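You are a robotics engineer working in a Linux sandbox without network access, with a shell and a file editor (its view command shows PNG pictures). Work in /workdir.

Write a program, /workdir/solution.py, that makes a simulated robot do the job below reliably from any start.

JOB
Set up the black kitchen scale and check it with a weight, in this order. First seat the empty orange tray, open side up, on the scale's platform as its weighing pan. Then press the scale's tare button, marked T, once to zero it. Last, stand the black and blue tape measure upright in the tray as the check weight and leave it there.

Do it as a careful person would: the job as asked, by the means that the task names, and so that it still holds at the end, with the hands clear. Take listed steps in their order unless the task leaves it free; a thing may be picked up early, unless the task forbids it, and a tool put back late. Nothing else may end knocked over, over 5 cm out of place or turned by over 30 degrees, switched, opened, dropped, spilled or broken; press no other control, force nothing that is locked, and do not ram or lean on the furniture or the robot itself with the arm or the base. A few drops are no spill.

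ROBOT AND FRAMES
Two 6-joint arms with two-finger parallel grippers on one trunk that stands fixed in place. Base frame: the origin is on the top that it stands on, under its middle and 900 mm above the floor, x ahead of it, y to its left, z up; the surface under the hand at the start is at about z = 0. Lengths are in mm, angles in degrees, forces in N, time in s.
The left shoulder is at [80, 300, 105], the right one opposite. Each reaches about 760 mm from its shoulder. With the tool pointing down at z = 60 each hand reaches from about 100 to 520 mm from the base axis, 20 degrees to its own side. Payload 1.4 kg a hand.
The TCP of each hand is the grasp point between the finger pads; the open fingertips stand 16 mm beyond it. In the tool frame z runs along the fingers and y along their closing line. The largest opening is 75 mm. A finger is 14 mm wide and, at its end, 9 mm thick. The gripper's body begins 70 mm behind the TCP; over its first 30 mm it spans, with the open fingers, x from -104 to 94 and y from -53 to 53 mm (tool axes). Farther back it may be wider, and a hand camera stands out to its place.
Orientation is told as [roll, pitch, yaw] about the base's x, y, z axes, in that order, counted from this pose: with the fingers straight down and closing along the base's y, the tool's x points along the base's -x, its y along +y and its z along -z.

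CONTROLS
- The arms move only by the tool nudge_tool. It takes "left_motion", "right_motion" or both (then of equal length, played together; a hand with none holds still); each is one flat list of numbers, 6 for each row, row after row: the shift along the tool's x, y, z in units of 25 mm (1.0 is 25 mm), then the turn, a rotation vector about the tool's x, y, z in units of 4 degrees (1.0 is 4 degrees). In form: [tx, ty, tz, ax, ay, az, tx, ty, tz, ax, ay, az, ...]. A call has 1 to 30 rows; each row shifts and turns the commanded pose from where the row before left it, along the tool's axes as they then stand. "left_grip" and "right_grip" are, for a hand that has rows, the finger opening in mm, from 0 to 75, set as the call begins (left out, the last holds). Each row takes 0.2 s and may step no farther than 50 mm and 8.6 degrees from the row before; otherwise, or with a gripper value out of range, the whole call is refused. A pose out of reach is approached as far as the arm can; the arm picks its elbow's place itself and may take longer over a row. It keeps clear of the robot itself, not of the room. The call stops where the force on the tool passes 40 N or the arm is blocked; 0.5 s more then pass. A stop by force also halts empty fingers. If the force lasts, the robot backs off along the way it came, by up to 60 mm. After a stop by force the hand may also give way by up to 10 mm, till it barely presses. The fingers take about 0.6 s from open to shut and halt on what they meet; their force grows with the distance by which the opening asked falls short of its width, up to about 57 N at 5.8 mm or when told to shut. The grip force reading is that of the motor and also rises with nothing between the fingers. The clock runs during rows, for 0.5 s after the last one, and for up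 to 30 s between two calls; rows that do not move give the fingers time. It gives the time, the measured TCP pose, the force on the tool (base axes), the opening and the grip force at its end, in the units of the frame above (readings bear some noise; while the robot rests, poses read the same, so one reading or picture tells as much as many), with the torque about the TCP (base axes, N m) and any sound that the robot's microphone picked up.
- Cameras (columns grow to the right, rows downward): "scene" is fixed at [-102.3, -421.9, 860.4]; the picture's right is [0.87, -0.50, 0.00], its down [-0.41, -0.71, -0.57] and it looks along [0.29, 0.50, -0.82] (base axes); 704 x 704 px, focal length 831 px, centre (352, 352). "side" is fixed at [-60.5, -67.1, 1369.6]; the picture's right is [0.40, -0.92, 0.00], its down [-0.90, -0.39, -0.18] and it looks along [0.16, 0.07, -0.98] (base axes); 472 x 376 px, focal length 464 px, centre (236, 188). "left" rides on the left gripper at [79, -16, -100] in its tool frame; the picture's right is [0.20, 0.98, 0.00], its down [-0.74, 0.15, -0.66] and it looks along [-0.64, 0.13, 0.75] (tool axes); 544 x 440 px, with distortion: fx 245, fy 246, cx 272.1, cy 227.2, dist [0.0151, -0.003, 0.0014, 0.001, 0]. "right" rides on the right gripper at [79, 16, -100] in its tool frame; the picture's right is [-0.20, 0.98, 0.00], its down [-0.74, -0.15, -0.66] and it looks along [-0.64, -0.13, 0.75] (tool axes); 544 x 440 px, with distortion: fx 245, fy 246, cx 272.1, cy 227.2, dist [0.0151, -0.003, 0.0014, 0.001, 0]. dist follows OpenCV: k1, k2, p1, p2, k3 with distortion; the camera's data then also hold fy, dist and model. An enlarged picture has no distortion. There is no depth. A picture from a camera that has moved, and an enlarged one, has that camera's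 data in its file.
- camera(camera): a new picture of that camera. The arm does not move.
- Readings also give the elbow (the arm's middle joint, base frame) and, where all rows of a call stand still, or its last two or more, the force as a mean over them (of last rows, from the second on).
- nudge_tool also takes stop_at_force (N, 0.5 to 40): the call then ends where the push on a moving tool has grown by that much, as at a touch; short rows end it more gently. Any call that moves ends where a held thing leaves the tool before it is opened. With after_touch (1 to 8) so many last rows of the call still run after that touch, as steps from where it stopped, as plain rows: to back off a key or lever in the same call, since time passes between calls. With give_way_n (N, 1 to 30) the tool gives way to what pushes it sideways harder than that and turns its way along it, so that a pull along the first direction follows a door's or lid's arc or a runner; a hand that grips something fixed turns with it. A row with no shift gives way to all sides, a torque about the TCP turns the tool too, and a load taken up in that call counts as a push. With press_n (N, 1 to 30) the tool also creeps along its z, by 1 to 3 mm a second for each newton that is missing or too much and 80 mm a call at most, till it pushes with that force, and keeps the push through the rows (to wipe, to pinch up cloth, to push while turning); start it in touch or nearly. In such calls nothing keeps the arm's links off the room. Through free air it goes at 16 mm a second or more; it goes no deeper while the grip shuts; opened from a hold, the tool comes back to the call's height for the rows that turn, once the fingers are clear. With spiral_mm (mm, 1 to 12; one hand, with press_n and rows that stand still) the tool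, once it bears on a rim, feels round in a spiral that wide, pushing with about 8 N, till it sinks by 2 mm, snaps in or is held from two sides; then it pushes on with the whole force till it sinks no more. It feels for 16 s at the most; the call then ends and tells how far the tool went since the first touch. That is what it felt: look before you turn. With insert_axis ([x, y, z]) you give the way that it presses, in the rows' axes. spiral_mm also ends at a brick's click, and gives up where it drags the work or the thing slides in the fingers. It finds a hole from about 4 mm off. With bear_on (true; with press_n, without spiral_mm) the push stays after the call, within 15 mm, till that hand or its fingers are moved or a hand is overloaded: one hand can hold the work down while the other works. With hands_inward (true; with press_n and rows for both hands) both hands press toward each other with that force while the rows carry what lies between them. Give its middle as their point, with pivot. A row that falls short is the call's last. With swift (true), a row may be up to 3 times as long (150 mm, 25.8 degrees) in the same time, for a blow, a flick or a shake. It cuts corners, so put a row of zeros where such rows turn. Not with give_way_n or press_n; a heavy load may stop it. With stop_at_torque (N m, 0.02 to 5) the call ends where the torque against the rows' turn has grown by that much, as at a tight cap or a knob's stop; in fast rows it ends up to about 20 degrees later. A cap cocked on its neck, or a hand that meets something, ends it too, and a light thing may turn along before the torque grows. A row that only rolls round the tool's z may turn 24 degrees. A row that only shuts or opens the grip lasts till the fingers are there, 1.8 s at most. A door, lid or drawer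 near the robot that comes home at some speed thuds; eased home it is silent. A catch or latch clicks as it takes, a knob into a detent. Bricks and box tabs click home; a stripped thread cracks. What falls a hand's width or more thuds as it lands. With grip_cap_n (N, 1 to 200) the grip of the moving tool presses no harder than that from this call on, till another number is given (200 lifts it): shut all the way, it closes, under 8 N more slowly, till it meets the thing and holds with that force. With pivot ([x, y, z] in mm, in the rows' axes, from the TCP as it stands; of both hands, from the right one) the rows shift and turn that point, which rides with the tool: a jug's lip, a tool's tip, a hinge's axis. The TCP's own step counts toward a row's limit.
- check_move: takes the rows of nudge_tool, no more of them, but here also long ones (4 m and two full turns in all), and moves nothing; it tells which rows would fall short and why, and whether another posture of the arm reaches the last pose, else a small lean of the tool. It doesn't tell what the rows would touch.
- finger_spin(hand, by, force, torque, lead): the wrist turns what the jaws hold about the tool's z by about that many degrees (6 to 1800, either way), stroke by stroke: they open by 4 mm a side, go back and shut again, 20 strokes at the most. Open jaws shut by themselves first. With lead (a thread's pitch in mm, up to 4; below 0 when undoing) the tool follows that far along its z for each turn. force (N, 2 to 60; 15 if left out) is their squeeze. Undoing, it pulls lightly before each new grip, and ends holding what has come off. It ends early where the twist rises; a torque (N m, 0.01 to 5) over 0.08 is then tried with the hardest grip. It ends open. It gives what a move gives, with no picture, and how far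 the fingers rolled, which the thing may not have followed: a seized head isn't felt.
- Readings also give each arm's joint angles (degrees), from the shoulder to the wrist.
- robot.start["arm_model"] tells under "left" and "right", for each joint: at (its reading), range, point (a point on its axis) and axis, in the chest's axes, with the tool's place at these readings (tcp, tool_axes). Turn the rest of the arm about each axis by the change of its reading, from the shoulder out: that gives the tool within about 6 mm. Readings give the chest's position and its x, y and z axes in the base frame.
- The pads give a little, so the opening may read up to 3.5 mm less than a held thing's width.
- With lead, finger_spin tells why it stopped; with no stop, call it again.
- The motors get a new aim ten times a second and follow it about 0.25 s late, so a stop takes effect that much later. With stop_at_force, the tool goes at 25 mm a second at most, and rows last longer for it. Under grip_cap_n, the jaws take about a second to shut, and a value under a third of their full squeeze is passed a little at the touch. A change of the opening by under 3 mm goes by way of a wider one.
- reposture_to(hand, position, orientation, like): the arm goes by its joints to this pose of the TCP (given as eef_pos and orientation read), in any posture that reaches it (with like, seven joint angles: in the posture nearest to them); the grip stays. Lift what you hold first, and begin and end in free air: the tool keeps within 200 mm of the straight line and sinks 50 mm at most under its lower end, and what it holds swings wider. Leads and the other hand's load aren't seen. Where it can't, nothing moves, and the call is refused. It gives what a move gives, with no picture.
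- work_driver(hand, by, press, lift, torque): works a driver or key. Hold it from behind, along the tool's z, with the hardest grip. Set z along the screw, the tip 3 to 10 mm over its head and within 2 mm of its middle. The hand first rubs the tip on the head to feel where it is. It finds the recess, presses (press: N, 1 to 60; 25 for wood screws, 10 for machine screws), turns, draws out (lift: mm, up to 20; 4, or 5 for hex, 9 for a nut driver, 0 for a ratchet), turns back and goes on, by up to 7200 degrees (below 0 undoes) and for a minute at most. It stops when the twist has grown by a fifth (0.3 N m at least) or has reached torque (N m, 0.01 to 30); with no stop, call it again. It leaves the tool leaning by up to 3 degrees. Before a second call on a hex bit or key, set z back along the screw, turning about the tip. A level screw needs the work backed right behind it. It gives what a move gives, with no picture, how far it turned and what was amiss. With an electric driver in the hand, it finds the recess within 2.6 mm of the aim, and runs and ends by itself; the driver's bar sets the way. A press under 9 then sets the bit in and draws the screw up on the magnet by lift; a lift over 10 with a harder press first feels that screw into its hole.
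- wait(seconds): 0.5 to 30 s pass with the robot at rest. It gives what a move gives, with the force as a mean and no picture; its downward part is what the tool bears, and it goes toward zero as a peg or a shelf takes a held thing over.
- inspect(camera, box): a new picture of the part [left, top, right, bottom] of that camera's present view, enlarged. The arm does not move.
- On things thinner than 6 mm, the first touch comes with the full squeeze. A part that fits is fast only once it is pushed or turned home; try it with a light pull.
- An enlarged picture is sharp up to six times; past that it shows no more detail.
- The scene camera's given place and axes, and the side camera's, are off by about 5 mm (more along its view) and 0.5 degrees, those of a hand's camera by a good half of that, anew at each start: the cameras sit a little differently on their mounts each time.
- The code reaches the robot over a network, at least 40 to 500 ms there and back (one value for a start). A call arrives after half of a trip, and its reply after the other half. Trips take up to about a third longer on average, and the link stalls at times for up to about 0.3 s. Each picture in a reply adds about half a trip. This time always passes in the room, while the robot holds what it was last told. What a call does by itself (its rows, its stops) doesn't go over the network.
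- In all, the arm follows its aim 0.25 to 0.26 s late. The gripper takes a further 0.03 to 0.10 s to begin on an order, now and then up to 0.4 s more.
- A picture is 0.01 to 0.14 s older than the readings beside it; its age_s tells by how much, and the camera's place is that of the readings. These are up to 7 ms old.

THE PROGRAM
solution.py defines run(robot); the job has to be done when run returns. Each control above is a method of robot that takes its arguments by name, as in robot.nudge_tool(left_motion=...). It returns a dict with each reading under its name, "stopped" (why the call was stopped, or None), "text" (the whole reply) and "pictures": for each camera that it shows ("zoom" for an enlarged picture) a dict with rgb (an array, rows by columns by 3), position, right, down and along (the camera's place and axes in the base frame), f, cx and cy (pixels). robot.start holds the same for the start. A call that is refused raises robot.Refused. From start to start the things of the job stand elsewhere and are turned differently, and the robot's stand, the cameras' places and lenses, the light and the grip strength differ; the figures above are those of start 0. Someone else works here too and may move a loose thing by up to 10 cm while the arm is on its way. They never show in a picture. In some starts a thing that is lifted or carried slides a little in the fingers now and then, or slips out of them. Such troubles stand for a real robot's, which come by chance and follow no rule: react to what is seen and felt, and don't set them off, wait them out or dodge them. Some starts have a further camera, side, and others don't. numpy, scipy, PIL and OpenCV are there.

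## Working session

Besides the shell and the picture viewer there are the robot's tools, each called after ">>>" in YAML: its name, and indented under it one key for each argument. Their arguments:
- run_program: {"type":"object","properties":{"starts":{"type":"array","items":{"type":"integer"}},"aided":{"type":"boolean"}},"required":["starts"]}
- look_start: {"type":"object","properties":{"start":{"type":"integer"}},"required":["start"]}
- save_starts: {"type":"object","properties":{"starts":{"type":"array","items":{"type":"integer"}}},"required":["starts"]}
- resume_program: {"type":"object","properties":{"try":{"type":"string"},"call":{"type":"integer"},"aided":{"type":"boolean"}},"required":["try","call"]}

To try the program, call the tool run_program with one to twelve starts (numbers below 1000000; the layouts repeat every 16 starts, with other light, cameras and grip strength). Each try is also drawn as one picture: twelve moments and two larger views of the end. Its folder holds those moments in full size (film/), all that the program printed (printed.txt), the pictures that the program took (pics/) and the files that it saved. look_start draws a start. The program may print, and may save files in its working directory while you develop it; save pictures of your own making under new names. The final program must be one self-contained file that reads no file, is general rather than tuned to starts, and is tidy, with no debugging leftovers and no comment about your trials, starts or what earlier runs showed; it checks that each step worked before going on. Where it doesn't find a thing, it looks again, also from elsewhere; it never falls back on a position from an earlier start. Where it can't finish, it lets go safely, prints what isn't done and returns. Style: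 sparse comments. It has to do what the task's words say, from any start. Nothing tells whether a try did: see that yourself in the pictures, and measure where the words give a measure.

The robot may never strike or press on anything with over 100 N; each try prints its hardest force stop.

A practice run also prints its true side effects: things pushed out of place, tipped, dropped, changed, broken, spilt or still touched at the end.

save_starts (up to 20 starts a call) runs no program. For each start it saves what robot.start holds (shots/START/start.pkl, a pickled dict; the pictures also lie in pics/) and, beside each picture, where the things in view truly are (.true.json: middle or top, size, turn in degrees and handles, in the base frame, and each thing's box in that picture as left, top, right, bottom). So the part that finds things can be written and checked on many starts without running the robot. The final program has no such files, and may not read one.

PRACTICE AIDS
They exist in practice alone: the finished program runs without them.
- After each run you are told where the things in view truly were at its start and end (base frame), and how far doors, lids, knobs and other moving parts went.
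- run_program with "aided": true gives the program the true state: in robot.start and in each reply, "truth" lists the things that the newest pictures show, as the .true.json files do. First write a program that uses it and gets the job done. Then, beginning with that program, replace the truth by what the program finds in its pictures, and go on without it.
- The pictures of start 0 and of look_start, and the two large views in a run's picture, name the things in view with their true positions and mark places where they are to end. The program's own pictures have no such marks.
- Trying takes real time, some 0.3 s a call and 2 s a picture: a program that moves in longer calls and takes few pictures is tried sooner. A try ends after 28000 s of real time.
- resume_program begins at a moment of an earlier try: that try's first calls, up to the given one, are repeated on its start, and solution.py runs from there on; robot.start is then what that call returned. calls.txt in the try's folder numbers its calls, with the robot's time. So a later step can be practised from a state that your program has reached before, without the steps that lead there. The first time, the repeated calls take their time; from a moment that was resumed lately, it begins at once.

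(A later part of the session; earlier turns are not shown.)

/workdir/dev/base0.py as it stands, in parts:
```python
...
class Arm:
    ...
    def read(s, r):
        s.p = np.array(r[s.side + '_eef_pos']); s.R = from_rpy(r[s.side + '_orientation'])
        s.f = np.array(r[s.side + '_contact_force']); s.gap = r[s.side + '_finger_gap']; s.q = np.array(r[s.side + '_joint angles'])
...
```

```bash
cd /workdir/dev; cat p1_geom.py p3_motion.py
```

```text
"""Seat the tray on the kitchen scale, tare it, and stand the tape measure in the tray.

Lengths are in mm and angles in degrees; a pose is a 4x4 matrix in the base frame.
"""
import copy
import itertools
import math
from collections import Counter, namedtuple
from contextlib import suppress

import cv2
import numpy as np
from scipy import ndimage
from scipy.linalg import block_diag
from scipy.spatial.distance import cdist
from scipy.spatial.transform import Rotation

# ---------------------------------------------------------------- geometry


def turn(axis, angle):
    i, j = {'x': (1, 2), 'y': (2, 0), 'z': (0, 1)}[axis]
    c, s = math.cos(math.radians(angle)), math.sin(math.radians(angle))
    T = np.eye(4)
    T[i, i], T[i, j], T[j, i], T[j, j] = c, -s, s, c
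    return T


def shift(x=0.0, y=0.0, z=0.0):
    T = np.eye(4)
    T[:3, 3] = x, y, z
    return T


def twist(rotvec):
    T = np.eye(4)
    T[:3, :3] = cv2.Rodrigues(np.radians(np.asarray(rotvec, float)))[0]
    return T


def inv(T):
    out = np.eye(4)
    out[:3, :3] = T[:3, :3].T
    out[:3, 3] = -T[:3, :3].T @ T[:3, 3]
    return out


def carry(T, points):
    return np.asarray(points, float) @ T[:3, :3].T + T[:3, 3]


def place(T):
    return T[:3, 3]


def heading(T):
    return math.degrees(math.atan2(T[1, 0], T[0, 0]))


def lean(T):
    return math.degrees(math.acos(np.clip(T[2, 2], -1, 1)))


def rotvec(A, B):
    return Rotation.from_matrix(A[:3, :3].T @ B[:3, :3]).as_rotvec(degrees=True)


def apart(A, B):
    return np.linalg.norm(place(A) - place(B)), np.linalg.norm(rotvec(A, B))


def blend(A, B, s):
    T = A @ twist(rotvec(A, B) * s)
    T[:3, 3] = place(A) + (place(B) - place(A)) * s
    return T


def block(xs, ys, zs):
    return np.array(list(itertools.product(xs, ys, zs)), float)


def slab(length, width, radius, zs):
    """Corner points of a rounded rectangle at the heights zs."""
    return np.array([(sx * (length / 2 - radius + radius * math.cos(a)), sy * (width / 2 - radius + radius * math.sin(a)), z)
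                     for sx in (-1, 1) for sy in (-1, 1) for a in np.linspace(0, math.pi / 2, 6) for z in zs])


def wheel(x, z, radius, ys):
    return np.array([(x + radius * math.cos(a), y, z + radius * math.sin(a))
                     for a in np.arange(0, 2 * math.pi, math.pi / 12) for y in ys])


def strut(a, b, spacing=14.0):
    return np.linspace(a, b, 2 + int(math.dist(a, b) / spacing))


# ---------------------------------------------------------------- the robot

DOWN = np.diag([-1.0, 1.0, -1.0, 1.0])
SIDES = {'left': 1, 'right': -1}
UPPER_ARM, FOREARM, WRIST = 264.0, (245.0, 0.0, 60.0), 74.0
TOOL = shift(44.0, 0.0, 166.3)
JOINT_LOW = np.array([-148.0, -88.0, 2.0, -88.0, -88.0, -118.0])
JOINT_HIGH = np.array([148.0, 118.0, 175.0, 88.0, 88.0, 118.0])
FINGERTIP = 16.0


def pointing(yaw, tilt):
    """Tool turned by yaw, its fingers swung forward by tilt from straight down."""
    return turn('z', yaw) @ turn('y', -tilt) @ DOWN


def foot(side):
    return np.array([60.0, 300.0 * SIDES[side], 0.0])


def links(side, q):
    """Frames of the shoulder, elbow, wrist pitch joint, wrist centre and tool."""
    shoulder = shift(*foot(side)) @ turn('z', q[0]) @ shift(20, 0, 105) @ turn('y', q[1])
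    elbow = shoulder @ shift(z=UPPER_ARM) @ turn('y', q[2] - 90)
    pitch = elbow @ shift(*FOREARM) @ turn('y', q[3] - 90)
    wrist = pitch @ shift(z=-WRIST)
    return shoulder, elbow, pitch, wrist, wrist @ turn('x', q[4]) @ turn('z', q[5]) @ DOWN @ TOOL


def forward(side, q):
    return links(side, q)[-1]


def inverse(side, T, stretch=508.0):
    """Joint angles for a tool pose, or None if the wrist would be farther out than stretch."""
    x, y, z = place(T @ inv(TOOL)) - foot(side)
    azimuth = math.degrees(math.atan2(y, x))
    R = turn('z', -azimuth) @ T @ DOWN
    pitch = math.atan2(R[0, 2], R[2, 2])
    r, h = math.hypot(x, y) - 20 + WRIST * math.sin(pitch), z - 105 + WRIST * math.cos(pitch)
    d, fore = math.hypot(r, h), math.hypot(*FOREARM)
    if not 60 < d < stretch:
        return None
    lift = math.atan2(r, h) - math.acos((UPPER_ARM ** 2 + d * d - fore ** 2) / (2 * UPPER_ARM * d))
    bend = math.pi + math.atan2(FOREARM[2], FOREARM[0]) - math.acos((UPPER_ARM ** 2 + fore ** 2 - d * d) / (2 * UPPER_ARM * fore))
    rest = lift, bend, pitch + math.pi - lift - bend, -math.asin(np.clip(R[1, 2], -1, 1)), math.atan2(R[1, 0], R[1, 1])
    return np.array([azimuth, *np.degrees(rest)])


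# A piece is the convex hull of its points, grown by its radius.
Piece = namedtuple('Piece', 'points radius')


def finger_pieces(gap):
    pieces = []
    for s in (-1, 1):
        inner, tip, root = s * gap / 2, s * (gap / 2 + 6), s * (gap / 2 + 24)
        edges = [((7, tip, 16), (7, root, -62)), ((-7, tip, 16), (-55, root, -52)),
                 ((7, inner, 16), (7, inner, -62)), ((-7, inner, 16), (-52, inner, -40))]
        pieces.append(Piece(np.vstack([strut(a, b) for a, b in edges]), 0.0))
    return pieces


def palm_pieces(side, gap):
    s = -SIDES[side]
    return [Piece(block((-104, -78, -52), (s * (gap / 2 - 20), s * (gap / 2 + 24)), (-54, -72)), 0.0),
            Piece(block((-96, -72, -48, -24, 2), (-50, -25, 0, 25, 50), (-70, -95)), 0.0),
            Piece(strut((-44, 0, -115), (-44, 0, -180)), 31.0)]


def camera_pieces(side):
    y = -16 * SIDES[side]
    return [Piece(np.array([[82.0, y, -103.0]]), 19.0), Piece(strut((70, y, -108), (0, y, -128)), 8.0)]


def link_pieces(side, q):
    shoulder, elbow, pitch, wrist, _ = links(side, q)
    return [Piece(strut(foot(side) + (0, 0, 30), place(shoulder), 30), 46.0),
            Piece(strut(place(shoulder), place(elbow), 30), 40.0),
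            Piece(carry(elbow, strut((0, 0, 0), (40, 0, 55), 30)), 50.0),
            Piece(carry(elbow, strut((40, 0, 60), FOREARM, 30)), 38.0),
            Piece(np.vstack([strut(place(pitch), place(wrist), 30), carry(wrist, strut((30, 0, 0), (70, 0, 0), 30))]), 40.0)]


def moved(T, pieces):
    return [Piece(carry(T, p.points), p.radius) for p in pieces]


def spheres(pieces):
    return np.vstack([p.points for p in pieces]), np.concatenate([np.full(len(p.points), p.radius) for p in pieces])


# A solid is an upright box with rounded edges; with a wall it is a hollow one.
Solid = namedtuple('Solid', 'length width radius height wall')


def distance(solid, pose, points):
    x, y, z = carry(inv(pose), points).T
    a, b = np.abs(x) - solid.length / 2 + solid.radius, np.abs(y) - solid.width / 2 + solid.radius
    level = np.hypot(np.maximum(a, 0), np.maximum(b, 0)) + np.minimum(np.maximum(a, b), 0) - solid.radius
    if solid.wall:
        level = np.abs(level + solid.wall / 2) - solid.wall / 2
    upright = np.abs(z - solid.height / 2) - solid.height / 2
    return np.hypot(np.maximum(level, 0), np.maximum(upright, 0)) + np.minimum(np.maximum(level, upright), 0)


def post(radius, height):
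    return Solid(2 * radius, 2 * radius, radius, height, 0)


ARM_MOUNT = Solid(76, 204, 0, 52, 0)
MAST_FOOT = [post(51, 40), post(44, 56), post(34, 96)]
MAST_POLE = [Piece(strut((3, 0, 95), (-140, 0, 510), 20), 21.0), Piece(strut((-140, 0, 510), (-150, 0, 620), 20), 24.0)]

# ---------------------------------------------------------------- the arms

class Setback(Exception):
    """A step went wrong; the job looks again and goes on from what it finds."""


TUCKED = (-12.0, 95.0, 85.0)
CLUTTER = 42.0
ROOMY = 25.0
GUARD = 7.0
MAST_SOLIDS = [(solid, UPRIGHT) for solid in MAST_FOOT]
MOUNT_SOLIDS = [(ARM_MOUNT, shift(*foot(side))) for side in SIDES]
OPEN = 75.0
LEAST_GAP = {TRAY: 1.0, TAPE: 20.0}


class Room:
    """What one arm has to keep clear of."""

    def __init__(self, arm, poses, without=None):
        self.side, self.offsets = arm.side, arm.offsets[:6]
        self.solids = MAST_SOLIDS + [(m.solid, pose) for m, pose in poses.items() if m is not without]
        self.balls = spheres(MAST_POLE + arm.other.pieces(arm.other.parking))
        stops = [poses[m] for m in (TAPE, TRAY, SCALE) if m in poses] + [*arm.cell.vacated.values()] + [arm.origin] * bool(arm.held)
        stops = [place(pose)[:2] for pose in stops]
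        self.track = np.vstack([strut(a, b, 30) for a in stops for b in stops]) if stops else np.zeros((1, 2))

    def margin(self, pieces, solids):
        points, radii = spheres(pieces)
        nearest = (cdist(points, self.balls[0]) - self.balls[1]).min(1)
        for solid, pose in solids:
            nearest = np.minimum(nearest, distance(solid, pose, points))
        return (nearest - radii).min()

    def headroom(self, pieces):
        """Margin over clutter, which is taken to be low near the things of the job and taller away from them."""
        points, radii = spheres(pieces)
        away = cdist(points[:, :2], self.track).min(1) + radii / 2
        return (points[:, 2] - radii - CLUTTER - np.clip(1.3 * (away - 120), 0, 100)).min()

    def clearance(self, q, gap, working=False, load=()):
        """Least margin round the arm; working fingers may go down among the clutter."""
        tool, arm = forward(self.side, q), link_pieces(self.side, q)
        tips, back = finger_pieces(gap), palm_pieces(self.side, gap) + camera_pieces(self.side)
        fingers, body = moved(tool, tips + list(load)), moved(tool, back)
        (hand, thick), (own, wide) = spheres(fingers + body), spheres(arm[:2])
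        if hand[:, 2].min() < 3:
            return -math.inf
        folded = (cdist(hand, own) - wide - thick[:, None]).min()
        # The robot stops the hand short of its body by its own readings; that is a hindrance, but no collision.
        read = moved(forward(self.side, q - self.offsets), tips + back)
        guarded = min(self.margin(read, MAST_SOLIDS) - GUARD, 2.5 * (min(self.margin(read, MOUNT_SOLIDS), folded) - GUARD))
        return min(self.margin(fingers + body + arm[1:], self.solids), self.headroom(body if working else body + fingers) + 10,
                   folded, 3 * np.logaddexp(0, guarded / 3))


class Arm:
    """One arm. Its readings are off by joint offsets, which are learnt from what its camera sees."""

    def __init__(self, cell, side):
        self.cell, self.side = cell, side
        self.offsets = np.zeros(9)
        self.cov = np.diag([1.0, 1, 1, 2, 3, 3, 2.5, 2.5, 2.5]) ** 2
        self.learnt_at = self.joints_read
        self.held, self.hold, self.origin = None, None, None
        self.parking = self.tucked(55.0 * SIDES[side])
        self.mounted(cell.readings['pictures'][side])

    @property
    def other(self):
        return next(arm for arm in self.cell.arms if arm is not self)

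    def reading(self, name):
        return self.cell.readings[f'{self.side}_{name}']

    @property
    def gap(self):
        return self.reading('finger_gap')

    @property
    def joints_read(self):
        a, s = self.reading('joint angles'), SIDES[self.side]
        return np.array([-s * a[0], a[1], a[3], a[4], s * (a[5] - 90), s * a[6]])

    @property
    def joints(self):
        return self.joints_read + self.offsets[:6]

    @property
    def pose(self):
        return forward(self.side, self.joints)

    @property
    def load(self):
        return self.pose @ inv(self.hold)

    def pieces(self, q):
        hand = finger_pieces(self.gap) + palm_pieces(self.side, self.gap) + camera_pieces(self.side)
        return moved(forward(self.side, q), hand) + link_pieces(self.side, q)

    def slack(self, q):
        """How near any joint comes to its limit."""
        return min((q - self.offsets[:6] - JOINT_LOW).min(), (JOINT_HIGH + self.offsets[:6] - q).min())

    def solve(self, T, spare=0.0):
        """Joint angles for a pose, or None if any comes within spare of its limit."""
        q = inverse(self.side, T, 511 - 2.5 * spare)
        return q if q is not None and self.slack(q) > spare else None

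    def swing(self, stops):
        """A path that runs evenly through the joints from stop to stop."""
        path = []
        for a, b in zip(stops, stops[1:]):
            poses = [forward(self.side, q) for q in np.linspace(a, b, 7)]
            steps = 6 * max(max(d / 40, t / 7.5) for d, t in map(apart, poses, poses[1:]))
            path += list(np.linspace(a, b, 2 + int(steps))[1:])
        return path

    def glide(self, start, end, step, via=(), spare=0.0):
        """A path along straight lines that turns the tool the way round that its wrist allows, or None."""
        a, b = inverse(self.side, start, 516), self.solve(end, spare)
        if a is None or b is None:
            return None
        yaw = (b - a)[[0, 5]].sum()
        rest = turn('z', -yaw) @ end
        corners = np.array([place(start), *via, place(end)])
        along = np.r_[0, np.cumsum(np.linalg.norm(np.diff(corners, axis=0), axis=1) + 1e-6)]
        path = []
        for s in np.linspace(0, 1, 2 + int(max(along[-1] / step, max(abs(yaw), apart(start, end)[1]) * 4 / step)))[1:]:
            T = turn('z', s * yaw) @ blend(start, rest, s)
            T[:3, 3] = [np.interp(s * along[-1], along, c) for c in corners.T]
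            path.append(self.solve(T, min(spare - 1, 2)))
        return None if any(q is None for q in path) else path

    def rows(self, path):
        if path is None:
            raise Setback(f'the {self.side} hand cannot get there')
        poses = [forward(self.side, q) for q in [self.joints_read, *np.clip(np.array(path) - self.offsets[:6], JOINT_LOW, JOINT_HIGH)]]
        rows = []
        for a, b in zip(poses, poses[1:]):
            d, t = apart(a, b)
            stops = [blend(a, b, s) for s in np.linspace(0, 1, 2 + int(max(d / 48, t / 8.3)))]
            rows += [np.r_[place(inv(p) @ n) / 25, rotvec(p, n) / 4] for p, n in zip(stops, stops[1:])]
        return rows

    def nudge(self, rows, gap=None, **options):
        if gap is not None:
            options[f'{self.side}_grip'] = float(min(gap, OPEN))
        stopped = self.cell.call('nudge_tool', **{f'{self.side}_motion': [float(v) for v in np.ravel(rows)]}, **options)['stopped']
        if self.held and self.gap < LEAST_GAP[self.held]:
            raise Setback(f'the {self.held.name} slipped out of the fingers')
        return stopped

    def follow(self, path, gap=None, chunk=12, **options):
        if path is None:
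            raise Setback(f'the {self.side} hand cannot get there')
        for part in np.array_split(np.array(path), math.ceil(len(path) / chunk)):
            stopped = self.nudge(self.rows(part)[:30], gap, **options)
            gap = None
            if stopped:
                raise Setback(f'the {self.side} arm was stopped: {stopped}')
        if apart(self.pose, forward(self.side, path[-1]))[0] > 30:
            raise Setback(f'the {self.side} hand fell short')

    def go(self, T, step=20.0, gap=None, **options):
        self.follow(self.glide(self.pose, T, step), gap, **options)

    def settle(self, T, within=2.0):
        for _ in range(2):
            if max(apart(self.pose, T)) > within:
                self.go(T, 10)

    def upward(self, height):
        """The row that moves the tool straight up."""
        return np.r_[self.pose[2, :3] * height / 25, 0, 0, 0]

    def lower(self, T):
        """Go down in short steps to a pose, or until something bears the tool."""
        free = self.reading('contact_force')[2]
        for _ in range(20):
            height, force = place(self.pose)[2] - place(T)[2], self.reading('contact_force')[2]
            if height < 1.5 or force > max(free + 3, 0.5):
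                break
            free = min(free, force)
            self.nudge(self.rows(self.glide(self.pose, shift(z=max(height - 5, 0)) @ T, 10))[:27] + [np.zeros(6)] * 3)

    def withdraw(self):
        """Back off along the fingers, leaning the hand if the wrist needs it."""
        pitch_axis = (inv(self.pose) @ turn('z', self.joints[0]))[:3, 1]
        ends = (self.pose @ shift(z=-back) @ twist(-tilt * pitch_axis) for back in (50, 35, 20) for tilt in (0, 6, 12))
        self.follow(next(filter(None, (self.glide(self.pose, end, 12) for end in ends)), None))

    def grip(self, gap):
        self.nudge(np.zeros((4, 6)), gap)

    @staticmethod
    def tucked(azimuth, roll=0.0):
        return np.array([azimuth, *TUCKED, 0.0, roll])

    def way_out(self, room, q, gap):
        """Small steps of the joints from q toward more room."""
        steps, trail = np.array([(*s, 0, 0) for s in itertools.product((-2, 0, 2), (-2, 0, 2), (-3, 0, 3), (-3, 0, 3))]), [q]
        while room.clearance(trail[-1], gap) < ROOMY and len(trail) < 12:
            trail.append(max(trail[-1] + steps, key=lambda p: room.clearance(p, gap) + 5 * min(self.slack(p) - 2, 0)))
        return trail

    def way(self, room, start, goal, gap):
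        """The shortest of a few paths between two sets of joint angles that leaves enough room, or None."""
        out, back = self.way_out(room, start, gap), self.way_out(room, goal, gap)[::-1]
        a, b = out[-1], back[0]
        middle = (a + b) / 2
        ends, high = (self.tucked(a[0], a[5]), self.tucked(b[0], b[5])), self.tucked(middle[0], middle[5])
        ways = [[], [(middle + high) / 2], [high], [(a + ends[0]) / 2, (b + ends[1]) / 2], ends,
                [ends[0], self.tucked(a[0]), self.tucked(b[0]), ends[1]]]
        paths = [self.swing([a, *way, b]) for way in ways]
        enough = min(ROOMY + 10, room.clearance(a, gap) - 2, room.clearance(b, gap) - 2)
        margins = [min(enough, *(room.clearance(q, gap) for q in path)) for path in paths]
        return out[1:] + paths[int(np.argmax(margins))] + back[1:] if max(margins) >= min(enough, 5) else None

    def route(self, goal, gap=None):
        """A path for the empty hand to the joint angles goal, if need be with a stop in the open, or None."""
        room, wide = Room(self, self.cell.poses), max(self.gap, gap or 0)
        for via in [], [self.tucked(-35.0 * SIDES[self.side])], [self.parking]:
            stops = [self.joints, *via, goal]
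            legs = [self.way(room, a, b, wide) for a, b in zip(stops, stops[1:])]
            if all(legs):
                return sum(legs, [])
        return None

    def travel(self, goal, gap=None):
        if goal is not self.parking:
            self.other.park()
        path = None if goal is None else self.route(goal, gap)
        if path is None:
            raise Setback(f'no free way for the {self.side} arm')
        self.follow(path, gap)

    def park(self):
        """Get out of the way; tells whether that took a move."""
        away = np.abs(self.joints - self.parking).max() > 12
        if away:
            self.travel(self.parking)
        return away

    def mounted(self, picture, tone=None):
        """A view with the camera's place on the tool, whose error is learnt from where it shows the open fingers."""
        view, (roll, pitch, yaw) = View(picture, tone), self.reading('orientation')
        view.mount = inv(shift(*self.reading('eef_pos')) @ turn('z', yaw) @ turn('y', pitch) @ turn('x', roll) @ DOWN) @ view.pose
        def poses(x):
            return UPRIGHT, shift(*self.offsets[6:] + x[6:9]) @ view.mount @ twist(x[9:])
        if tone is None and self.gap > OPEN - 10 and self.cov[6:, 6:].trace() > 0.6:
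            found = fit(view, finger_model(self.gap), poses, block_diag(self.cov, 0.1 * np.eye(3)), searches=(7, 5, 3, 2), noise=0.8)
            note('mount', self.side, found.x[6:], found.length, found.support, found.cov[6:9, 6:9].trace())
            if found.length > 170:
                self.offsets, self.cov = self.offsets + found.x[:9], found.cov[:9, :9]
        return view

    def view(self, box=None, tone=None):
        """A picture of the hand's camera, placed where the camera is believed to be."""
        if box is None:
            picture = self.cell.call('camera', camera=self.side)['pictures'][self.side]
        else:
            picture = self.cell.call('inspect', camera=self.side, box=box)['pictures']['zoom']
        view = self.mounted(picture, tone)
        view.pose = self.camera(view, self.offsets)
        own = self.pieces(self.joints)
        return view.behind(own[:4], 4).behind(own[7:9] + self.other.pieces(self.other.joints) + MAST_POLE, 8)

    def camera(self, view, offsets):
        return forward(self.side, self.joints_read + offsets[:6]) @ shift(*offsets[6:]) @ view.mount

    def measure(self, view, model, pose, spread, start):
        """Fit a thing that is expected at pose, together with the arm's offsets and their scatter."""
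        def poses(x):
            return displaced(model, pose, x), self.camera(view, self.offsets + x[6:15]) @ shift(*x[15:18]) @ twist(x[18:])
        travel = np.abs(self.joints_read - self.learnt_at)
        drift = np.r_[0.15 + 0.015 * travel + 0.006 * travel.max(), 0, 0, 0]
        cov = block_diag(np.diag(spread) ** 2, self.cov + np.diag(drift) ** 2, np.diag([1.2] * 3 + [0.5] * 3) ** 2)
        return fit(view, model, poses, cov, displacement(model, pose, start))

    def learn(self, view, found):
        self.offsets, self.cov, self.learnt_at = self.offsets + found.x[6:15], found.cov[6:15, 6:15], self.joints_read
        view.pose = self.camera(view, self.offsets)
```

```bash
cd /workdir/dev; cat exp9.py; echo ------; cat exp8.py; echo -----; cat exp4.py; echo ----; cat hook.py; cat brief.sh; cat build.py
```

```text
_EXP = {}
_pick = pick
def pick(cell, model, options):
    if model is TAPE and not _EXP:
        _EXP['done'] = 1
        plan = approach(cell, model, options)
        arm, pose = plan.arm, cell.poses[model]
        T = pose @ plan.hold.pose
        side = pose[:3, 1] * np.sign(pose[1, 1])
        arm.go(shift(z=10) @ arm.pose, 10, gap=0)
        arm.go(shift(*36 * side) @ arm.pose, 10)
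        arm.go(shift(*36 * side + (0, 0, 22)) @ T, 8)
        arm.go(shift(*-8 * side + (0, 0, 22)) @ T, 4)
        arm.withdraw()
        cell.failed_grips.clear()
        cell.vacated[TAPE], cell.spreads[TAPE] = pose, UNKNOWN
        note('DROP toppled')
        raise Setback('toppled on purpose')
    return _pick(cell, model, options)
------
import os
_EXP = {}
_advance = advance
def advance(cell):
    if cell.tared and not _EXP:
        _EXP['done'] = 1
        cell.find(TAPE)
        x, y, yaw = map(float, dict(m.split(':') for m in open('/workdir/tmp/modes.txt').read().split())[os.getcwd().split('start')[-1]].split(','))
        options = []
        for k, a in ((1, yaw), (2, yaw + 180)):
            P = turn('z', a) @ TAPE.stances[k]
            options.append(Seat(None, shift(x - carry(P, TAPE.middle)[0], y - carry(P, TAPE.middle)[1]) @ P, -200))
        note('DROP lay', x, y, yaw)
        move(cell, TAPE, options)
        note('DROP laid', place(cell.poses[TAPE]), lean(cell.poses[TAPE]))
        return False
    return _advance(cell)
-----

_pick = pick
_EXP = {'done': False}
def pick(cell, model, options):
    plan = _pick(cell, model, options)
    if model is TAPE and not _EXP['done']:
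        _EXP['done'] = True
        arm = plan.arm
        k = int(cell.robot.start['pictures']['scene']['rgb'].sum())
        pose, room = arm.load, Room(arm, cell.poses, TAPE)
        toward = place(cell.vacated[TRAY]) - place(pose); toward[2] = 0
        for s, angle, sign in itertools.product((0, 0.15, 0.3, 0.45), (50, 42), (1, -1) if k % 2 else (-1, 1)):
            end = displaced(TAPE, shift(*(toward * s)) @ pose, np.r_[0, 0, 0, angle * sign * pose[:3, 0]])
            end = shift(z=22 - lowest(TAPE, end)) @ end
            path = arm.glide(arm.pose, end @ arm.hold, 15, spare=4)
            if path and min(room.clearance(q, 75, True) for q in path) > 8:
                arm.follow(path)
                note('DROP', place(arm.load), lean(arm.load))
                cell.call('nudge_tool', **{f'{arm.side}_motion': [0.0] * 12 + [0, 0, -1.0, 0, 0, 0] * 2, f'{arm.side}_grip': 75.0})
                arm.nudge(np.zeros((3, 6)), 0)
    return plan
----

import pickle, traceback, time as _time
_LOG, _TXT = [], []
np.set_printoptions(precision=1, suppress=True, linewidth=220)
_STATE = {'truth': {}, 't': 0.0}
def _fmt(a):
    if isinstance(a, Model): return a.name
    if isinstance(a, Fit):
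        t = _STATE['truth'].get(_STATE.get('m')); e = ''
        return f'sup {a.support:.2f} len {a.length:.0f}/{a.marks:.0f} at {place(a.pose)} yaw {heading(a.pose):.1f} lean {lean(a.pose):.1f}'
    if isinstance(a, Plan): return f'hold {place(a.hold.pose)} yaw {heading(a.hold.pose @ DOWN):.0f} tilt {np.degrees(np.arcsin(-a.hold.pose[2, 0])):.0f} gap {a.hold.gap} seat {place(a.seat.pose)} {heading(a.seat.pose):.0f} {lean(a.seat.pose):.0f}'
    if isinstance(a, (float, np.floating)): return f'{a:.2f}'
    return str(a)
def note(*args):
    line = f'[{len(_LOG)}] ' + ' '.join(_fmt(a) for a in args if not isinstance(a, View) and a is not None)
    _TXT.append(line)
    if isinstance(args[-1], View):
        v, m, f = args[-1], args[2], args[4]
        im = v.rgb[:, :, ::-1].copy()
        cs, _ = cv2.findContours((v.depth < 1e4).astype(np.uint8), cv2.RETR_LIST, cv2.CHAIN_APPROX_NONE); cv2.drawContours(im, cs, -1, (255, 0, 255), 1)
        if f is not None:
            for p in m.parts:
                uv, _ = v.project(carry(f.pose, p.points), getattr(f, 'camera', None))
                cv2.polylines(im, [np.round((uv[hull(uv)] - .5) * 8).astype(np.int32)], True, (0, 255, 0), 1, cv2.LINE_AA, 3)
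        cv2.imwrite(f'fit_{len(_LOG):03d}_{len(_TXT):03d}_{args[0]}_{m.name[:4]}.jpg', im)
class _Robot:
    def __init__(s, robot):
        s._r, s.start, s.Refused = robot, robot.start, robot.Refused
        _LOG.append(('start', {}, dict(robot.start)))
    def __getattr__(s, name):
        def f(**k):
            r = getattr(s._r, name)(**k)
            _LOG.append((name, k, dict(r)))
            extra = [f'{a}: {b}' for a, b in r.items() if any(w in a for w in ('reach', 'sound', 'hear', 'short'))]
            if r.get('stopped') or extra: _TXT.append(f'[{len(_LOG)}] ! {r.get("stopped")} {extra}')
            if 'truth' in r and r.get('pictures'):
                th = r['truth']['things'] if isinstance(r['truth'], dict) else r['truth']
                _TXT.append(f'[{len(_LOG)}]    true ' + ' '.join(f"{o['name'][-7:]} {o.get('centre', o.get('top'))} {o.get('yaw')} {o.get('tilt', '')}" for o in th if o['name'] in ('printed tray', 'tape measure', 'kitchen scale pan')).replace('.0', ''))
            return r
        return f
_run = run
def run(robot):
    try:
        _run(_Robot(robot))
    except Exception:
        _TXT.append(traceback.format_exc()); print(traceback.format_exc()[-600:])
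    finally:
        pickle.dump(_LOG, open('log.pkl', 'wb')); open('notes.txt', 'w').write('\n'.join(_TXT) + '\n')
#!/bin/bash
# brief.sh RUN [regex]: key notes of every start of a run
for d in /workdir/runs/$1*; do echo "== $(basename $d)"; grep -E "${2:-gripped|set down|SETB|plan|seat |pressed|digits|! [^N]|reach|thud|Trace|Error}" $d/notes.txt | grep -v ' true ' | sed -e 's/the tray is not seated on the platform/A/; s/the scale is not zeroed/B/; s/the tape measure does not stand in the tray/C/; s/; the commanded.*//; s/tape measure/tape/; s/; it went on.*//; s/  */ /g' | cut -c1-150; done
import sys,glob,re
src='\n'.join(open(p).read() for p in sorted(glob.glob('/workdir/dev/p[0-9]_*.py')))
open('/workdir/dev/sol.py','w').write(src)
if len(sys.argv)==1: src=re.sub(r'(?m)^ *note\(.*\n','',src)
for extra in sys.argv[1:]: src+='\n'+open('/workdir/dev/'+extra).read()
open('/workdir/solution.py','w').write(src)
```

```bash
cd /workdir/dev; cp ../solution.py final_038.py; grep -n "note(\|open(\|pickle" ../solution.py; awk 'length>140' ../solution.py | wc -l; python3 -c "import ast;ast.parse(open('/workdir/solution.py').read())"; wc -l ../solution.py
```

```text
0
1497 ../solution.py
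```

>>> run_program:
  starts: [450,451,452,453,454,455,456,457,458,459,460,461]

```text
start 450: the program ran to its end; ended at 201 s after 87 calls; force stops 0; side effects: none; picture: runs/038_start450/film.png
truly, at the start (base frame, mm): printed tray middle [240.0, 59.0, 15.0], turned 0.0 degrees; kitchen scale pan top [498.0, 20.0, 18.0], turned -90.0 degrees; kitchen scale tare button middle [394.0, -35.0, 19.0], slid to -0.0 (shut 0.0, open 2.0); tape measure middle [102.0, 60.0, 33.0], turned 151.0 degrees; dryer heat dial middle [432.0, 250.0, 57.0], turned to 0.0 degrees (shut 0.0, open 180.0); dryer start button middle [435.0, 380.0, 53.0], slid to -0.0 (shut 0.0, open 2.0); printed block middle [450.0, -300.0, 18.0], turned -90.0 degrees; failed print middle [370.0, 253.0, 9.0], turned -90.0 degrees; printed knob middle [350.0, -225.0, 13.0], turned 132.0 degrees; glass cleaner bottle middle [480.0, -420.0, 112.0], turned 110.0 degrees; printed cup middle [450.0, -200.0, 38.0], turned -90.0 degrees; spool dryer middle [559.0, 310.0, 46.0], turned -90.0 degrees; cleaning cloth middle [298.0, -372.0, 1.0]; pair of laser goggles middle [299.0, 364.0, 25.0], turned -86.0 degrees; glass cleaner bottle trigger middle [490.0, -449.0, 180.0], turned to -0.0 degrees (shut 0.0, open 20.0); scorched coaster middle [350.0, 165.0, 3.0], turned -82.0 degrees
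truly, at the end (base frame, mm): printed tray middle [501.0, 21.0, 33.0], turned -90.0 degrees; kitchen scale pan top [498.0, 20.0, 18.0], turned -90.0 degrees; kitchen scale tare button middle [394.0, -35.0, 19.0], slid to -0.0 (shut 0.0, open 2.0); tape measure middle [503.0, 22.0, 55.0], turned 15.0 degrees; plywood coaster middle [225.0, 480.0, 3.0], turned -87.0 degrees; pair of laser goggles middle [299.0, 364.0, 25.0], turned -86.0 degrees; engraver mains cord middle [322.0, 561.0, 21.0]; engraver power switch middle [237.0, 655.0, 52.0], turned to -12.0 degrees (shut -12.0, open 12.0); cleaning cloth middle [298.0, -372.0, 1.0]; clip lever middle [387.0, 449.0, 10.0], turned to -0.0 degrees (shut 0.0, open 35.0); binder clip middle [384.0, 447.0, 5.0], turned -60.0 degrees; clip lever middle [201.0, 237.0, 10.0], turned to -0.0 degrees (shut 0.0, open 35.0); binder clip middle [201.0, 234.0, 5.0], turned 10.0 degrees; dryer start button middle [435.0, 380.0, 53.0], slid to -0.0 (shut 0.0, open 2.0); printed cube middle [210.0, -235.0, 10.0], turned 58.0 degrees; glue stick cap middle [230.0, 180.0, 79.0], turned -90.0 degrees
truly, parts that move: kitchen scale tare button slides from 0 (shut) to 2 (open) mm: -0 at the start, -0 to -0 on the way, -0 at the end; dryer heat dial turns from 0 (shut) to 180 (open) degrees: 0 at the start, 0 to 0 on the way, 0 at the end; dryer start button slides from 0 (shut) to 2 (open) mm: -0 at the start, -0 to -0 on the way, -0 at the end; glass cleaner bottle trigger turns from 0 (shut) to 20 (open) degrees: -0 at the start, -0 to -0 on the way, -0 at the end; clip lever turns from 0 (shut) to 35 (open) degrees: -0 at the start, -0 to -0 on the way, -0 at the end; clip lever turns from 0 (shut) to 35 (open) degrees: -0 at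 the start, -0 to -0 on the way, -0 at the end; engraver power switch turns from -12 (shut) to 12 (open) degrees: -12 at the start, -12 to -12 on the way, -12 at the end; dryer lid turns from 0 (shut) to 100 (open) degrees: -0 at the start, -0 to -0 on the way, -0 at the end
Done.

start 451: the program ran to its end; ended at 396 s after 149 calls; force stops 0; side effects: tape measure tipped; picture: runs/038_start451/film.png
truly, at the start (base frame, mm): printed tray middle [240.0, 109.0, 15.0], turned 0.0 degrees; kitchen scale pan top [498.0, 70.0, 18.0], turned -90.0 degrees; kitchen scale tare button middle [394.0, 15.0, 19.0], slid to -0.0 (shut 0.0, open 2.0); tape measure middle [121.0, -117.0, 33.0], turned -158.0 degrees; dryer heat dial middle [432.0, 300.0, 57.0], turned to 0.0 degrees (shut 0.0, open 180.0); failed print middle [370.0, 303.0, 9.0], turned -90.0 degrees; printed knob middle [350.0, -175.0, 13.0], turned 132.0 degrees; printed block middle [450.0, -250.0, 18.0], turned -90.0 degrees; printed cup middle [450.0, -150.0, 38.0], turned -90.0 degrees; dryer start button middle [435.0, 430.0, 53.0], slid to -0.0 (shut 0.0, open 2.0); scorched coaster middle [350.0, 215.0, 3.0], turned -82.0 degrees; printed cube middle [270.0, -185.0, 10.0], turned 95.0 degrees; glass cleaner bottle middle [480.0, -370.0, 112.0], turned 110.0 degrees; lid middle [460.0, -50.0, 94.0], turned -90.0 degrees; glue stick cap middle [230.0, 230.0, 79.0], turned -90.0 degrees; sponge middle [510.0, 198.0, 16.0]
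truly, at the end (base frame, mm): printed tray middle [499.0, 72.0, 33.0], turned -90.0 degrees; kitchen scale pan top [498.0, 70.0, 18.0], turned -90.0 degrees; kitchen scale tare button middle [394.0, 15.0, 19.0], slid to -0.0 (shut 0.0, open 2.0); tape measure middle [242.0, 108.0, 16.0], turned 110.0 degrees; pair of laser goggles middle [299.0, 414.0, 25.0], turned -86.0 degrees; plywood coaster middle [225.0, 530.0, 3.0], turned -87.0 degrees; clip lever middle [201.0, 287.0, 10.0], turned to -0.0 degrees (shut 0.0, open 35.0); binder clip middle [201.0, 284.0, 5.0], turned 10.0 degrees; glue stick cap middle [230.0, 230.0, 79.0], turned -90.0 degrees; cleaning cloth middle [298.0, -322.0, 1.0]; glue stick middle [230.0, 230.0, 39.0], turned -90.0 degrees; failed print middle [370.0, 303.0, 9.0], turned -90.0 degrees; glass cleaner bottle trigger middle [490.0, -399.0, 180.0], turned to -0.0 degrees (shut 0.0, open 20.0); dryer heat dial middle [432.0, 300.0, 57.0], turned to 0.0 degrees (shut 0.0, open 180.0); glass cleaner bottle middle [480.0, -370.0, 112.0], turned 110.0 degrees; printed cube middle [210.0, -185.0, 10.0], turned 58.0 degrees
truly, parts that move: kitchen scale tare button slides from 0 (shut) to 2 (open) mm: -0 at the start, -0 to -0 on the way, -0 at the end; dryer heat dial turns from 0 (shut) to 180 (open) degrees: 0 at the start, 0 to 0 on the way, 0 at the end; dryer start button slides from 0 (shut) to 2 (open) mm: -0 at the start, -0 to -0 on the way, -0 at the end; glass cleaner bottle trigger turns from 0 (shut) to 20 (open) degrees: -0 at the start, -0 to -0 on the way, -0 at the end; clip lever turns from 0 (shut) to 35 (open) degrees: -0 at the start, -0 to -0 on the way, -0 at the end; clip lever turns from 0 (shut) to 35 (open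) degrees: -0 at the start, -0 to -0 on the way, -0 at the end; clip lever turns from 0 (shut) to 35 (open) degrees: -0 at the start, -0 to -0 on the way, -0 at the end; dryer lid turns from 0 (shut) to 100 (open) degrees: -0 at the start, -0 to -0 on the way, -0 at the end
Setback: the tape measure slipped out of the fingers.
Setback: the tape measure slipped out of the fingers.
Setback: the tape measure slipped out of the fingers.
Setback: the tape measure slipped out of the fingers.
Setback: the tape measure slipped out of the fingers.
Not done: the tape measure does not stand in the tray.

start 452: the program ran to its end; ended at 151 s after 71 calls; force stops 0; side effects: none; picture: runs/038_start452/film.png
truly, at the start (base frame, mm): printed tray middle [190.0, 109.0, 15.0], turned 0.0 degrees; kitchen scale pan top [448.0, 70.0, 18.0], turned -90.0 degrees; kitchen scale tare button middle [344.0, 15.0, 19.0], slid to -0.0 (shut 0.0, open 2.0); tape measure middle [26.0, -139.0, 33.0], turned -18.0 degrees; dryer heat dial middle [382.0, 300.0, 57.0], turned to 0.0 degrees (shut 0.0, open 180.0); printed block middle [400.0, -250.0, 18.0], turned -90.0 degrees; printed cup middle [400.0, -150.0, 38.0], turned -90.0 degrees; failed print middle [320.0, 303.0, 9.0], turned -90.0 degrees; printed knob middle [300.0, -175.0, 13.0], turned 132.0 degrees; glass cleaner bottle middle [430.0, -370.0, 112.0], turned 110.0 degrees; dryer lid middle [533.0, 360.0, 98.0], turned to -0.0 degrees (shut 0.0, open 100.0); dryer start button middle [385.0, 430.0, 53.0], slid to -0.0 (shut 0.0, open 2.0); spool dryer middle [509.0, 360.0, 46.0], turned -90.0 degrees; sponge middle [460.0, 198.0, 16.0]; lid middle [410.0, -50.0, 94.0], turned -90.0 degrees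; scorched coaster middle [300.0, 215.0, 3.0], turned -82.0 degrees
truly, at the end (base frame, mm): printed tray middle [446.0, 73.0, 33.0], turned -90.0 degrees; kitchen scale pan top [448.0, 70.0, 18.0], turned -90.0 degrees; kitchen scale tare button middle [344.0, 15.0, 19.0], slid to -0.0 (shut 0.0, open 2.0); tape measure middle [448.0, 74.0, 55.0], turned 14.0 degrees; pair of laser goggles middle [249.0, 414.0, 25.0], turned -86.0 degrees; plywood coaster middle [175.0, 530.0, 3.0], turned -87.0 degrees; engraver mains cord middle [272.0, 611.0, 21.0]; clip lever middle [337.0, 499.0, 10.0], turned to -0.0 degrees (shut 0.0, open 35.0); cleaning cloth middle [248.0, -322.0, 1.0]; binder clip middle [334.0, 497.0, 5.0], turned -60.0 degrees; dryer start button middle [385.0, 430.0, 53.0], slid to -0.0 (shut 0.0, open 2.0); clip lever middle [151.0, 287.0, 10.0], turned to -0.0 degrees (shut 0.0, open 35.0); glue stick cap middle [180.0, 230.0, 79.0], turned -90.0 degrees; binder clip middle [151.0, 284.0, 5.0], turned 10.0 degrees; glass cleaner bottle middle [430.0, -370.0, 112.0], turned 110.0 degrees; glue stick middle [180.0, 230.0, 39.0], turned -90.0 degrees
truly, parts that move: kitchen scale tare button slides from 0 (shut) to 2 (open) mm: -0 at the start, -0 to -0 on the way, -0 at the end; dryer heat dial turns from 0 (shut) to 180 (open) degrees: 0 at the start, 0 to 0 on the way, 0 at the end; dryer lid turns from 0 (shut) to 100 (open) degrees: -0 at the start, -0 to -0 on the way, -0 at the end; dryer start button slides from 0 (shut) to 2 (open) mm: -0 at the start, -0 to -0 on the way, -0 at the end; clip lever turns from 0 (shut) to 35 (open) degrees: -0 at the start, -0 to -0 on the way, -0 at the end; clip lever turns from 0 (shut) to 35 (open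) degrees: -0 at the start, -0 to -0 on the way, -0 at the end; engraver power switch turns from -12 (shut) to 12 (open) degrees: -12 at the start, -12 to -12 on the way, -12 at the end; clip lever turns from 0 (shut) to 35 (open) degrees: -0 at the start, -0 to -0 on the way, -0 at the end
Done.

start 453: the program ran to its end; ended at 274 s after 94 calls; force stops 0; side effects: none; picture: runs/038_start453/film.png
truly, at the start (base frame, mm): printed tray middle [240.0, 109.0, 15.0], turned 0.0 degrees; kitchen scale pan top [498.0, 70.0, 18.0], turned -90.0 degrees; kitchen scale tare button middle [394.0, 15.0, 19.0], slid to -0.0 (shut 0.0, open 2.0); tape measure middle [72.0, -76.0, 33.0], turned -18.0 degrees; dryer heat dial middle [432.0, 300.0, 57.0], turned to 0.0 degrees (shut 0.0, open 180.0); failed print middle [370.0, 303.0, 9.0], turned -90.0 degrees; printed knob middle [350.0, -175.0, 13.0], turned 132.0 degrees; printed block middle [450.0, -250.0, 18.0], turned -90.0 degrees; printed cup middle [450.0, -150.0, 38.0], turned -90.0 degrees; dryer start button middle [435.0, 430.0, 53.0], slid to -0.0 (shut 0.0, open 2.0); scorched coaster middle [350.0, 215.0, 3.0], turned -82.0 degrees; glass cleaner bottle middle [480.0, -370.0, 112.0], turned 110.0 degrees; printed cube middle [270.0, -185.0, 10.0], turned 95.0 degrees; spool dryer middle [559.0, 360.0, 46.0], turned -90.0 degrees; sponge middle [510.0, 198.0, 16.0]; cleaning cloth middle [298.0, -322.0, 1.0]
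truly, at the end (base frame, mm): printed tray middle [499.0, 73.0, 33.0], turned -90.0 degrees; kitchen scale pan top [498.0, 70.0, 18.0], turned -90.0 degrees; kitchen scale tare button middle [394.0, 15.0, 19.0], slid to -0.0 (shut 0.0, open 2.0); tape measure middle [498.0, 71.0, 55.0], turned -15.0 degrees; pair of laser goggles middle [299.0, 414.0, 25.0], turned -86.0 degrees; plywood coaster middle [225.0, 530.0, 3.0], turned -87.0 degrees; clip lever middle [201.0, 287.0, 10.0], turned to -0.0 degrees (shut 0.0, open 35.0); cleaning cloth middle [298.0, -322.0, 1.0]; binder clip middle [201.0, 284.0, 5.0], turned 10.0 degrees; glue stick cap middle [230.0, 230.0, 79.0], turned -90.0 degrees; engraver mains cord middle [322.0, 611.0, 21.0]; clip lever middle [387.0, 499.0, 10.0], turned to -0.0 degrees (shut 0.0, open 35.0); binder clip middle [384.0, 497.0, 5.0], turned -60.0 degrees; glue stick middle [230.0, 230.0, 39.0], turned -90.0 degrees; dryer start button middle [435.0, 430.0, 53.0], slid to -0.0 (shut 0.0, open 2.0); glass cleaner bottle trigger middle [490.0, -399.0, 180.0], turned to -0.0 degrees (shut 0.0, open 20.0)
truly, parts that move: kitchen scale tare button slides from 0 (shut) to 2 (open) mm: -0 at the start, -0 to -0 on the way, -0 at the end; dryer heat dial turns from 0 (shut) to 180 (open) degrees: 0 at the start, 0 to 0 on the way, 0 at the end; dryer start button slides from 0 (shut) to 2 (open) mm: -0 at the start, -0 to -0 on the way, -0 at the end; glass cleaner bottle trigger turns from 0 (shut) to 20 (open) degrees: -0 at the start, -0 to -0 on the way, -0 at the end; clip lever turns from 0 (shut) to 35 (open) degrees: -0 at the start, -0 to -0 on the way, -0 at the end; engraver power switch turns from -12 (shut) to 12 (open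) degrees: -12 at the start, -12 to -12 on the way, -12 at the end; clip lever turns from 0 (shut) to 35 (open) degrees: -0 at the start, -0 to -0 on the way, -0 at the end; clip lever turns from 0 (shut) to 35 (open) degrees: -0 at the start, -0 to -0 on the way, -0 at the end
Setback: the tape measure slipped out of the fingers.
Done.

start 454: the program ran to its end; ended at 173 s after 71 calls; force stops 0; side effects: none; picture: runs/038_start454/film.png
truly, at the start (base frame, mm): printed tray middle [240.0, 109.0, 15.0], turned 0.0 degrees; kitchen scale pan top [498.0, 70.0, 18.0], turned -90.0 degrees; kitchen scale tare button middle [394.0, 15.0, 19.0], slid to -0.0 (shut 0.0, open 2.0); tape measure middle [71.0, -109.0, 33.0], turned -177.0 degrees; dryer heat dial middle [432.0, 300.0, 57.0], turned to 0.0 degrees (shut 0.0, open 180.0); failed print middle [370.0, 303.0, 9.0], turned -90.0 degrees; printed knob middle [350.0, -175.0, 13.0], turned 132.0 degrees; printed block middle [450.0, -250.0, 18.0], turned -90.0 degrees; printed cup middle [450.0, -150.0, 38.0], turned -90.0 degrees; dryer start button middle [435.0, 430.0, 53.0], slid to -0.0 (shut 0.0, open 2.0); scorched coaster middle [350.0, 215.0, 3.0], turned -82.0 degrees; printed cube middle [270.0, -185.0, 10.0], turned 95.0 degrees; glass cleaner bottle middle [480.0, -370.0, 112.0], turned 110.0 degrees; lid middle [460.0, -50.0, 94.0], turned -90.0 degrees; glue stick cap middle [230.0, 230.0, 79.0], turned -90.0 degrees; cleaning cloth middle [298.0, -322.0, 1.0]
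truly, at the end (base frame, mm): printed tray middle [499.0, 72.0, 33.0], turned -90.0 degrees; kitchen scale pan top [498.0, 70.0, 18.0], turned -90.0 degrees; kitchen scale tare button middle [394.0, 15.0, 19.0], slid to -0.0 (shut 0.0, open 2.0); tape measure middle [505.0, 73.0, 55.0], turned -15.0 degrees; pair of laser goggles middle [299.0, 414.0, 25.0], turned -86.0 degrees; plywood coaster middle [225.0, 530.0, 3.0], turned -87.0 degrees; clip lever middle [201.0, 287.0, 10.0], turned to -0.0 degrees (shut 0.0, open 35.0); engraver mains cord middle [322.0, 611.0, 21.0]; binder clip middle [201.0, 284.0, 5.0], turned 10.0 degrees; glue stick cap middle [230.0, 230.0, 79.0], turned -90.0 degrees; cleaning cloth middle [298.0, -322.0, 1.0]; clip lever middle [387.0, 499.0, 10.0], turned to -0.0 degrees (shut 0.0, open 35.0); binder clip middle [384.0, 497.0, 5.0], turned -60.0 degrees; glue stick middle [230.0, 230.0, 39.0], turned -90.0 degrees; dryer start button middle [435.0, 430.0, 53.0], slid to -0.0 (shut 0.0, open 2.0); failed print middle [370.0, 303.0, 9.0], turned -90.0 degrees
truly, parts that move: kitchen scale tare button slides from 0 (shut) to 2 (open) mm: -0 at the start, -0 to -0 on the way, -0 at the end; dryer heat dial turns from 0 (shut) to 180 (open) degrees: 0 at the start, 0 to 0 on the way, 0 at the end; dryer start button slides from 0 (shut) to 2 (open) mm: -0 at the start, -0 to -0 on the way, -0 at the end; glass cleaner bottle trigger turns from 0 (shut) to 20 (open) degrees: -0 at the start, -0 to -0 on the way, -0 at the end; clip lever turns from 0 (shut) to 35 (open) degrees: -0 at the start, -0 to -0 on the way, -0 at the end; engraver power switch turns from -12 (shut) to 12 (open) degrees: -12 at the start, -12 to -12 on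 the way, -12 at the end; clip lever turns from 0 (shut) to 35 (open) degrees: -0 at the start, -0 to -0 on the way, -0 at the end; clip lever turns from 0 (shut) to 35 (open) degrees: -0 at the start, -0 to -0 on the way, -0 at the end
Done.

start 455: the program ran to its end; ended at 233 s after 82 calls; force stops 0; side effects: none; picture: runs/038_start455/film.png
truly, at the start (base frame, mm): printed tray middle [212.0, -369.0, 15.0], turned -177.0 degrees; kitchen scale pan top [498.0, -430.0, 18.0], turned -90.0 degrees; kitchen scale tare button middle [394.0, -485.0, 19.0], slid to -0.0 (shut 0.0, open 2.0); tape measure middle [-10.0, -550.0, 33.0], turned 166.0 degrees; engraver start button middle [238.0, 270.0, 53.0], slid to -0.0 (shut 0.0, open 2.0); printed bracket middle [220.0, -545.0, 20.0], turned -16.0 degrees; laser head middle [441.0, 265.0, 147.0], slid to -0.0 (shut 0.0, open 310.0); engraver power switch middle [237.0, 205.0, 52.0], turned to -12.0 degrees (shut -12.0, open 12.0); printed gear middle [220.0, -475.0, 4.0], turned -90.0 degrees; sanding block middle [240.0, -620.0, 15.0], turned -10.0 degrees; printed cube middle [210.0, -685.0, 10.0], turned 58.0 degrees; printed gear middle [295.0, -490.0, 4.0], turned -53.0 degrees; printed bracket middle [325.0, -565.0, 20.0], turned 21.0 degrees; engraver gantry middle [452.0, 436.0, 117.0], slid to -0.0 (shut -80.0, open 110.0); printed cube middle [270.0, -685.0, 10.0], turned 95.0 degrees; engraver mains cord middle [322.0, 111.0, 21.0]
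truly, at the end (base frame, mm): printed tray middle [497.0, -433.0, 33.0], turned 89.0 degrees; kitchen scale pan top [498.0, -430.0, 18.0], turned -90.0 degrees; kitchen scale tare button middle [394.0, -485.0, 19.0], slid to -0.0 (shut 0.0, open 2.0); tape measure middle [501.0, -430.0, 55.0], turned 15.0 degrees; printed gear middle [220.0, -475.0, 4.0], turned -90.0 degrees; printed bracket middle [220.0, -545.0, 20.0], turned -16.0 degrees; glue stick cap middle [230.0, -270.0, 79.0], turned -90.0 degrees; printed gear middle [295.0, -490.0, 4.0], turned -53.0 degrees; engraver start button middle [238.0, 270.0, 53.0], slid to -0.0 (shut 0.0, open 2.0); sanding block middle [240.0, -620.0, 15.0], turned -10.0 degrees; glue stick middle [230.0, -270.0, 39.0], turned -90.0 degrees; printed bracket middle [325.0, -565.0, 20.0], turned 21.0 degrees; engraver gantry middle [452.0, 436.0, 117.0], slid to -0.0 (shut -80.0, open 110.0); printed cube middle [210.0, -685.0, 10.0], turned 58.0 degrees; engraver power switch middle [237.0, 205.0, 52.0], turned to -12.0 degrees (shut -12.0, open 12.0); printed cube middle [270.0, -685.0, 10.0], turned 95.0 degrees
truly, parts that move: kitchen scale tare button slides from 0 (shut) to 2 (open) mm: -0 at the start, -0 to -0 on the way, -0 at the end; engraver start button slides from 0 (shut) to 2 (open) mm: -0 at the start, -0 to -0 on the way, -0 at the end; laser head slides from 0 (shut) to 310 (open) mm: -0 at the start, -0 to -0 on the way, -0 at the end; engraver power switch turns from -12 (shut) to 12 (open) degrees: -12 at the start, -12 to -12 on the way, -12 at the end; engraver gantry slides from -80 (shut) to 110 (open) mm: -0 at the start, -0 to -0 on the way, -0 at the end; dryer heat dial turns from 0 (shut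) to 180 (open) degrees: 0 at the start, 0 to 0 on the way, 0 at the end; clip lever turns from 0 (shut) to 35 (open) degrees: -0 at the start, -0 to -0 on the way, -0 at the end; middle left small parts cabinet drawer slides from 0 (shut) to 125 (open) mm: 0 at the start, 0 to 0 on the way, 0 at the end
Done.

start 456: the program ran to its end; ended at 220 s after 79 calls; force stops 0; side effects: none; picture: runs/038_start456/film.png
truly, at the start (base frame, mm): printed tray middle [240.0, 109.0, 15.0], turned 0.0 degrees; kitchen scale pan top [498.0, 70.0, 18.0], turned -90.0 degrees; kitchen scale tare button middle [394.0, 15.0, 19.0], slid to -0.0 (shut 0.0, open 2.0); tape measure middle [106.0, -31.0, 33.0], turned -161.0 degrees; dryer heat dial middle [432.0, 300.0, 57.0], turned to 0.0 degrees (shut 0.0, open 180.0); failed print middle [370.0, 303.0, 9.0], turned -90.0 degrees; printed knob middle [350.0, -175.0, 13.0], turned 132.0 degrees; printed block middle [450.0, -250.0, 18.0], turned -90.0 degrees; printed cup middle [450.0, -150.0, 38.0], turned -90.0 degrees; dryer start button middle [435.0, 430.0, 53.0], slid to -0.0 (shut 0.0, open 2.0); scorched coaster middle [350.0, 215.0, 3.0], turned -82.0 degrees; printed cube middle [270.0, -185.0, 10.0], turned 95.0 degrees; glass cleaner bottle middle [480.0, -370.0, 112.0], turned 110.0 degrees; lid middle [460.0, -50.0, 94.0], turned -90.0 degrees; glue stick cap middle [230.0, 230.0, 79.0], turned -90.0 degrees; sponge middle [510.0, 198.0, 16.0]
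truly, at the end (base frame, mm): printed tray middle [503.0, 70.0, 33.0], turned 90.0 degrees; kitchen scale pan top [498.0, 70.0, 18.0], turned -90.0 degrees; kitchen scale tare button middle [394.0, 15.0, 19.0], slid to -0.0 (shut 0.0, open 2.0); tape measure middle [509.0, 73.0, 55.0], turned 15.0 degrees; pair of laser goggles middle [299.0, 414.0, 25.0], turned -86.0 degrees; clip lever middle [201.0, 287.0, 10.0], turned to -0.0 degrees (shut 0.0, open 35.0); binder clip middle [201.0, 284.0, 5.0], turned 10.0 degrees; glue stick cap middle [230.0, 230.0, 79.0], turned -90.0 degrees; cleaning cloth middle [298.0, -322.0, 1.0]; glue stick middle [230.0, 230.0, 39.0], turned -90.0 degrees; dryer start button middle [435.0, 430.0, 53.0], slid to -0.0 (shut 0.0, open 2.0); glass cleaner bottle trigger middle [490.0, -399.0, 180.0], turned to -0.0 degrees (shut 0.0, open 20.0); failed print middle [370.0, 303.0, 9.0], turned -90.0 degrees; dryer heat dial middle [432.0, 300.0, 57.0], turned to 0.0 degrees (shut 0.0, open 180.0); glass cleaner bottle middle [480.0, -370.0, 112.0], turned 110.0 degrees; printed cube middle [210.0, -185.0, 10.0], turned 58.0 degrees
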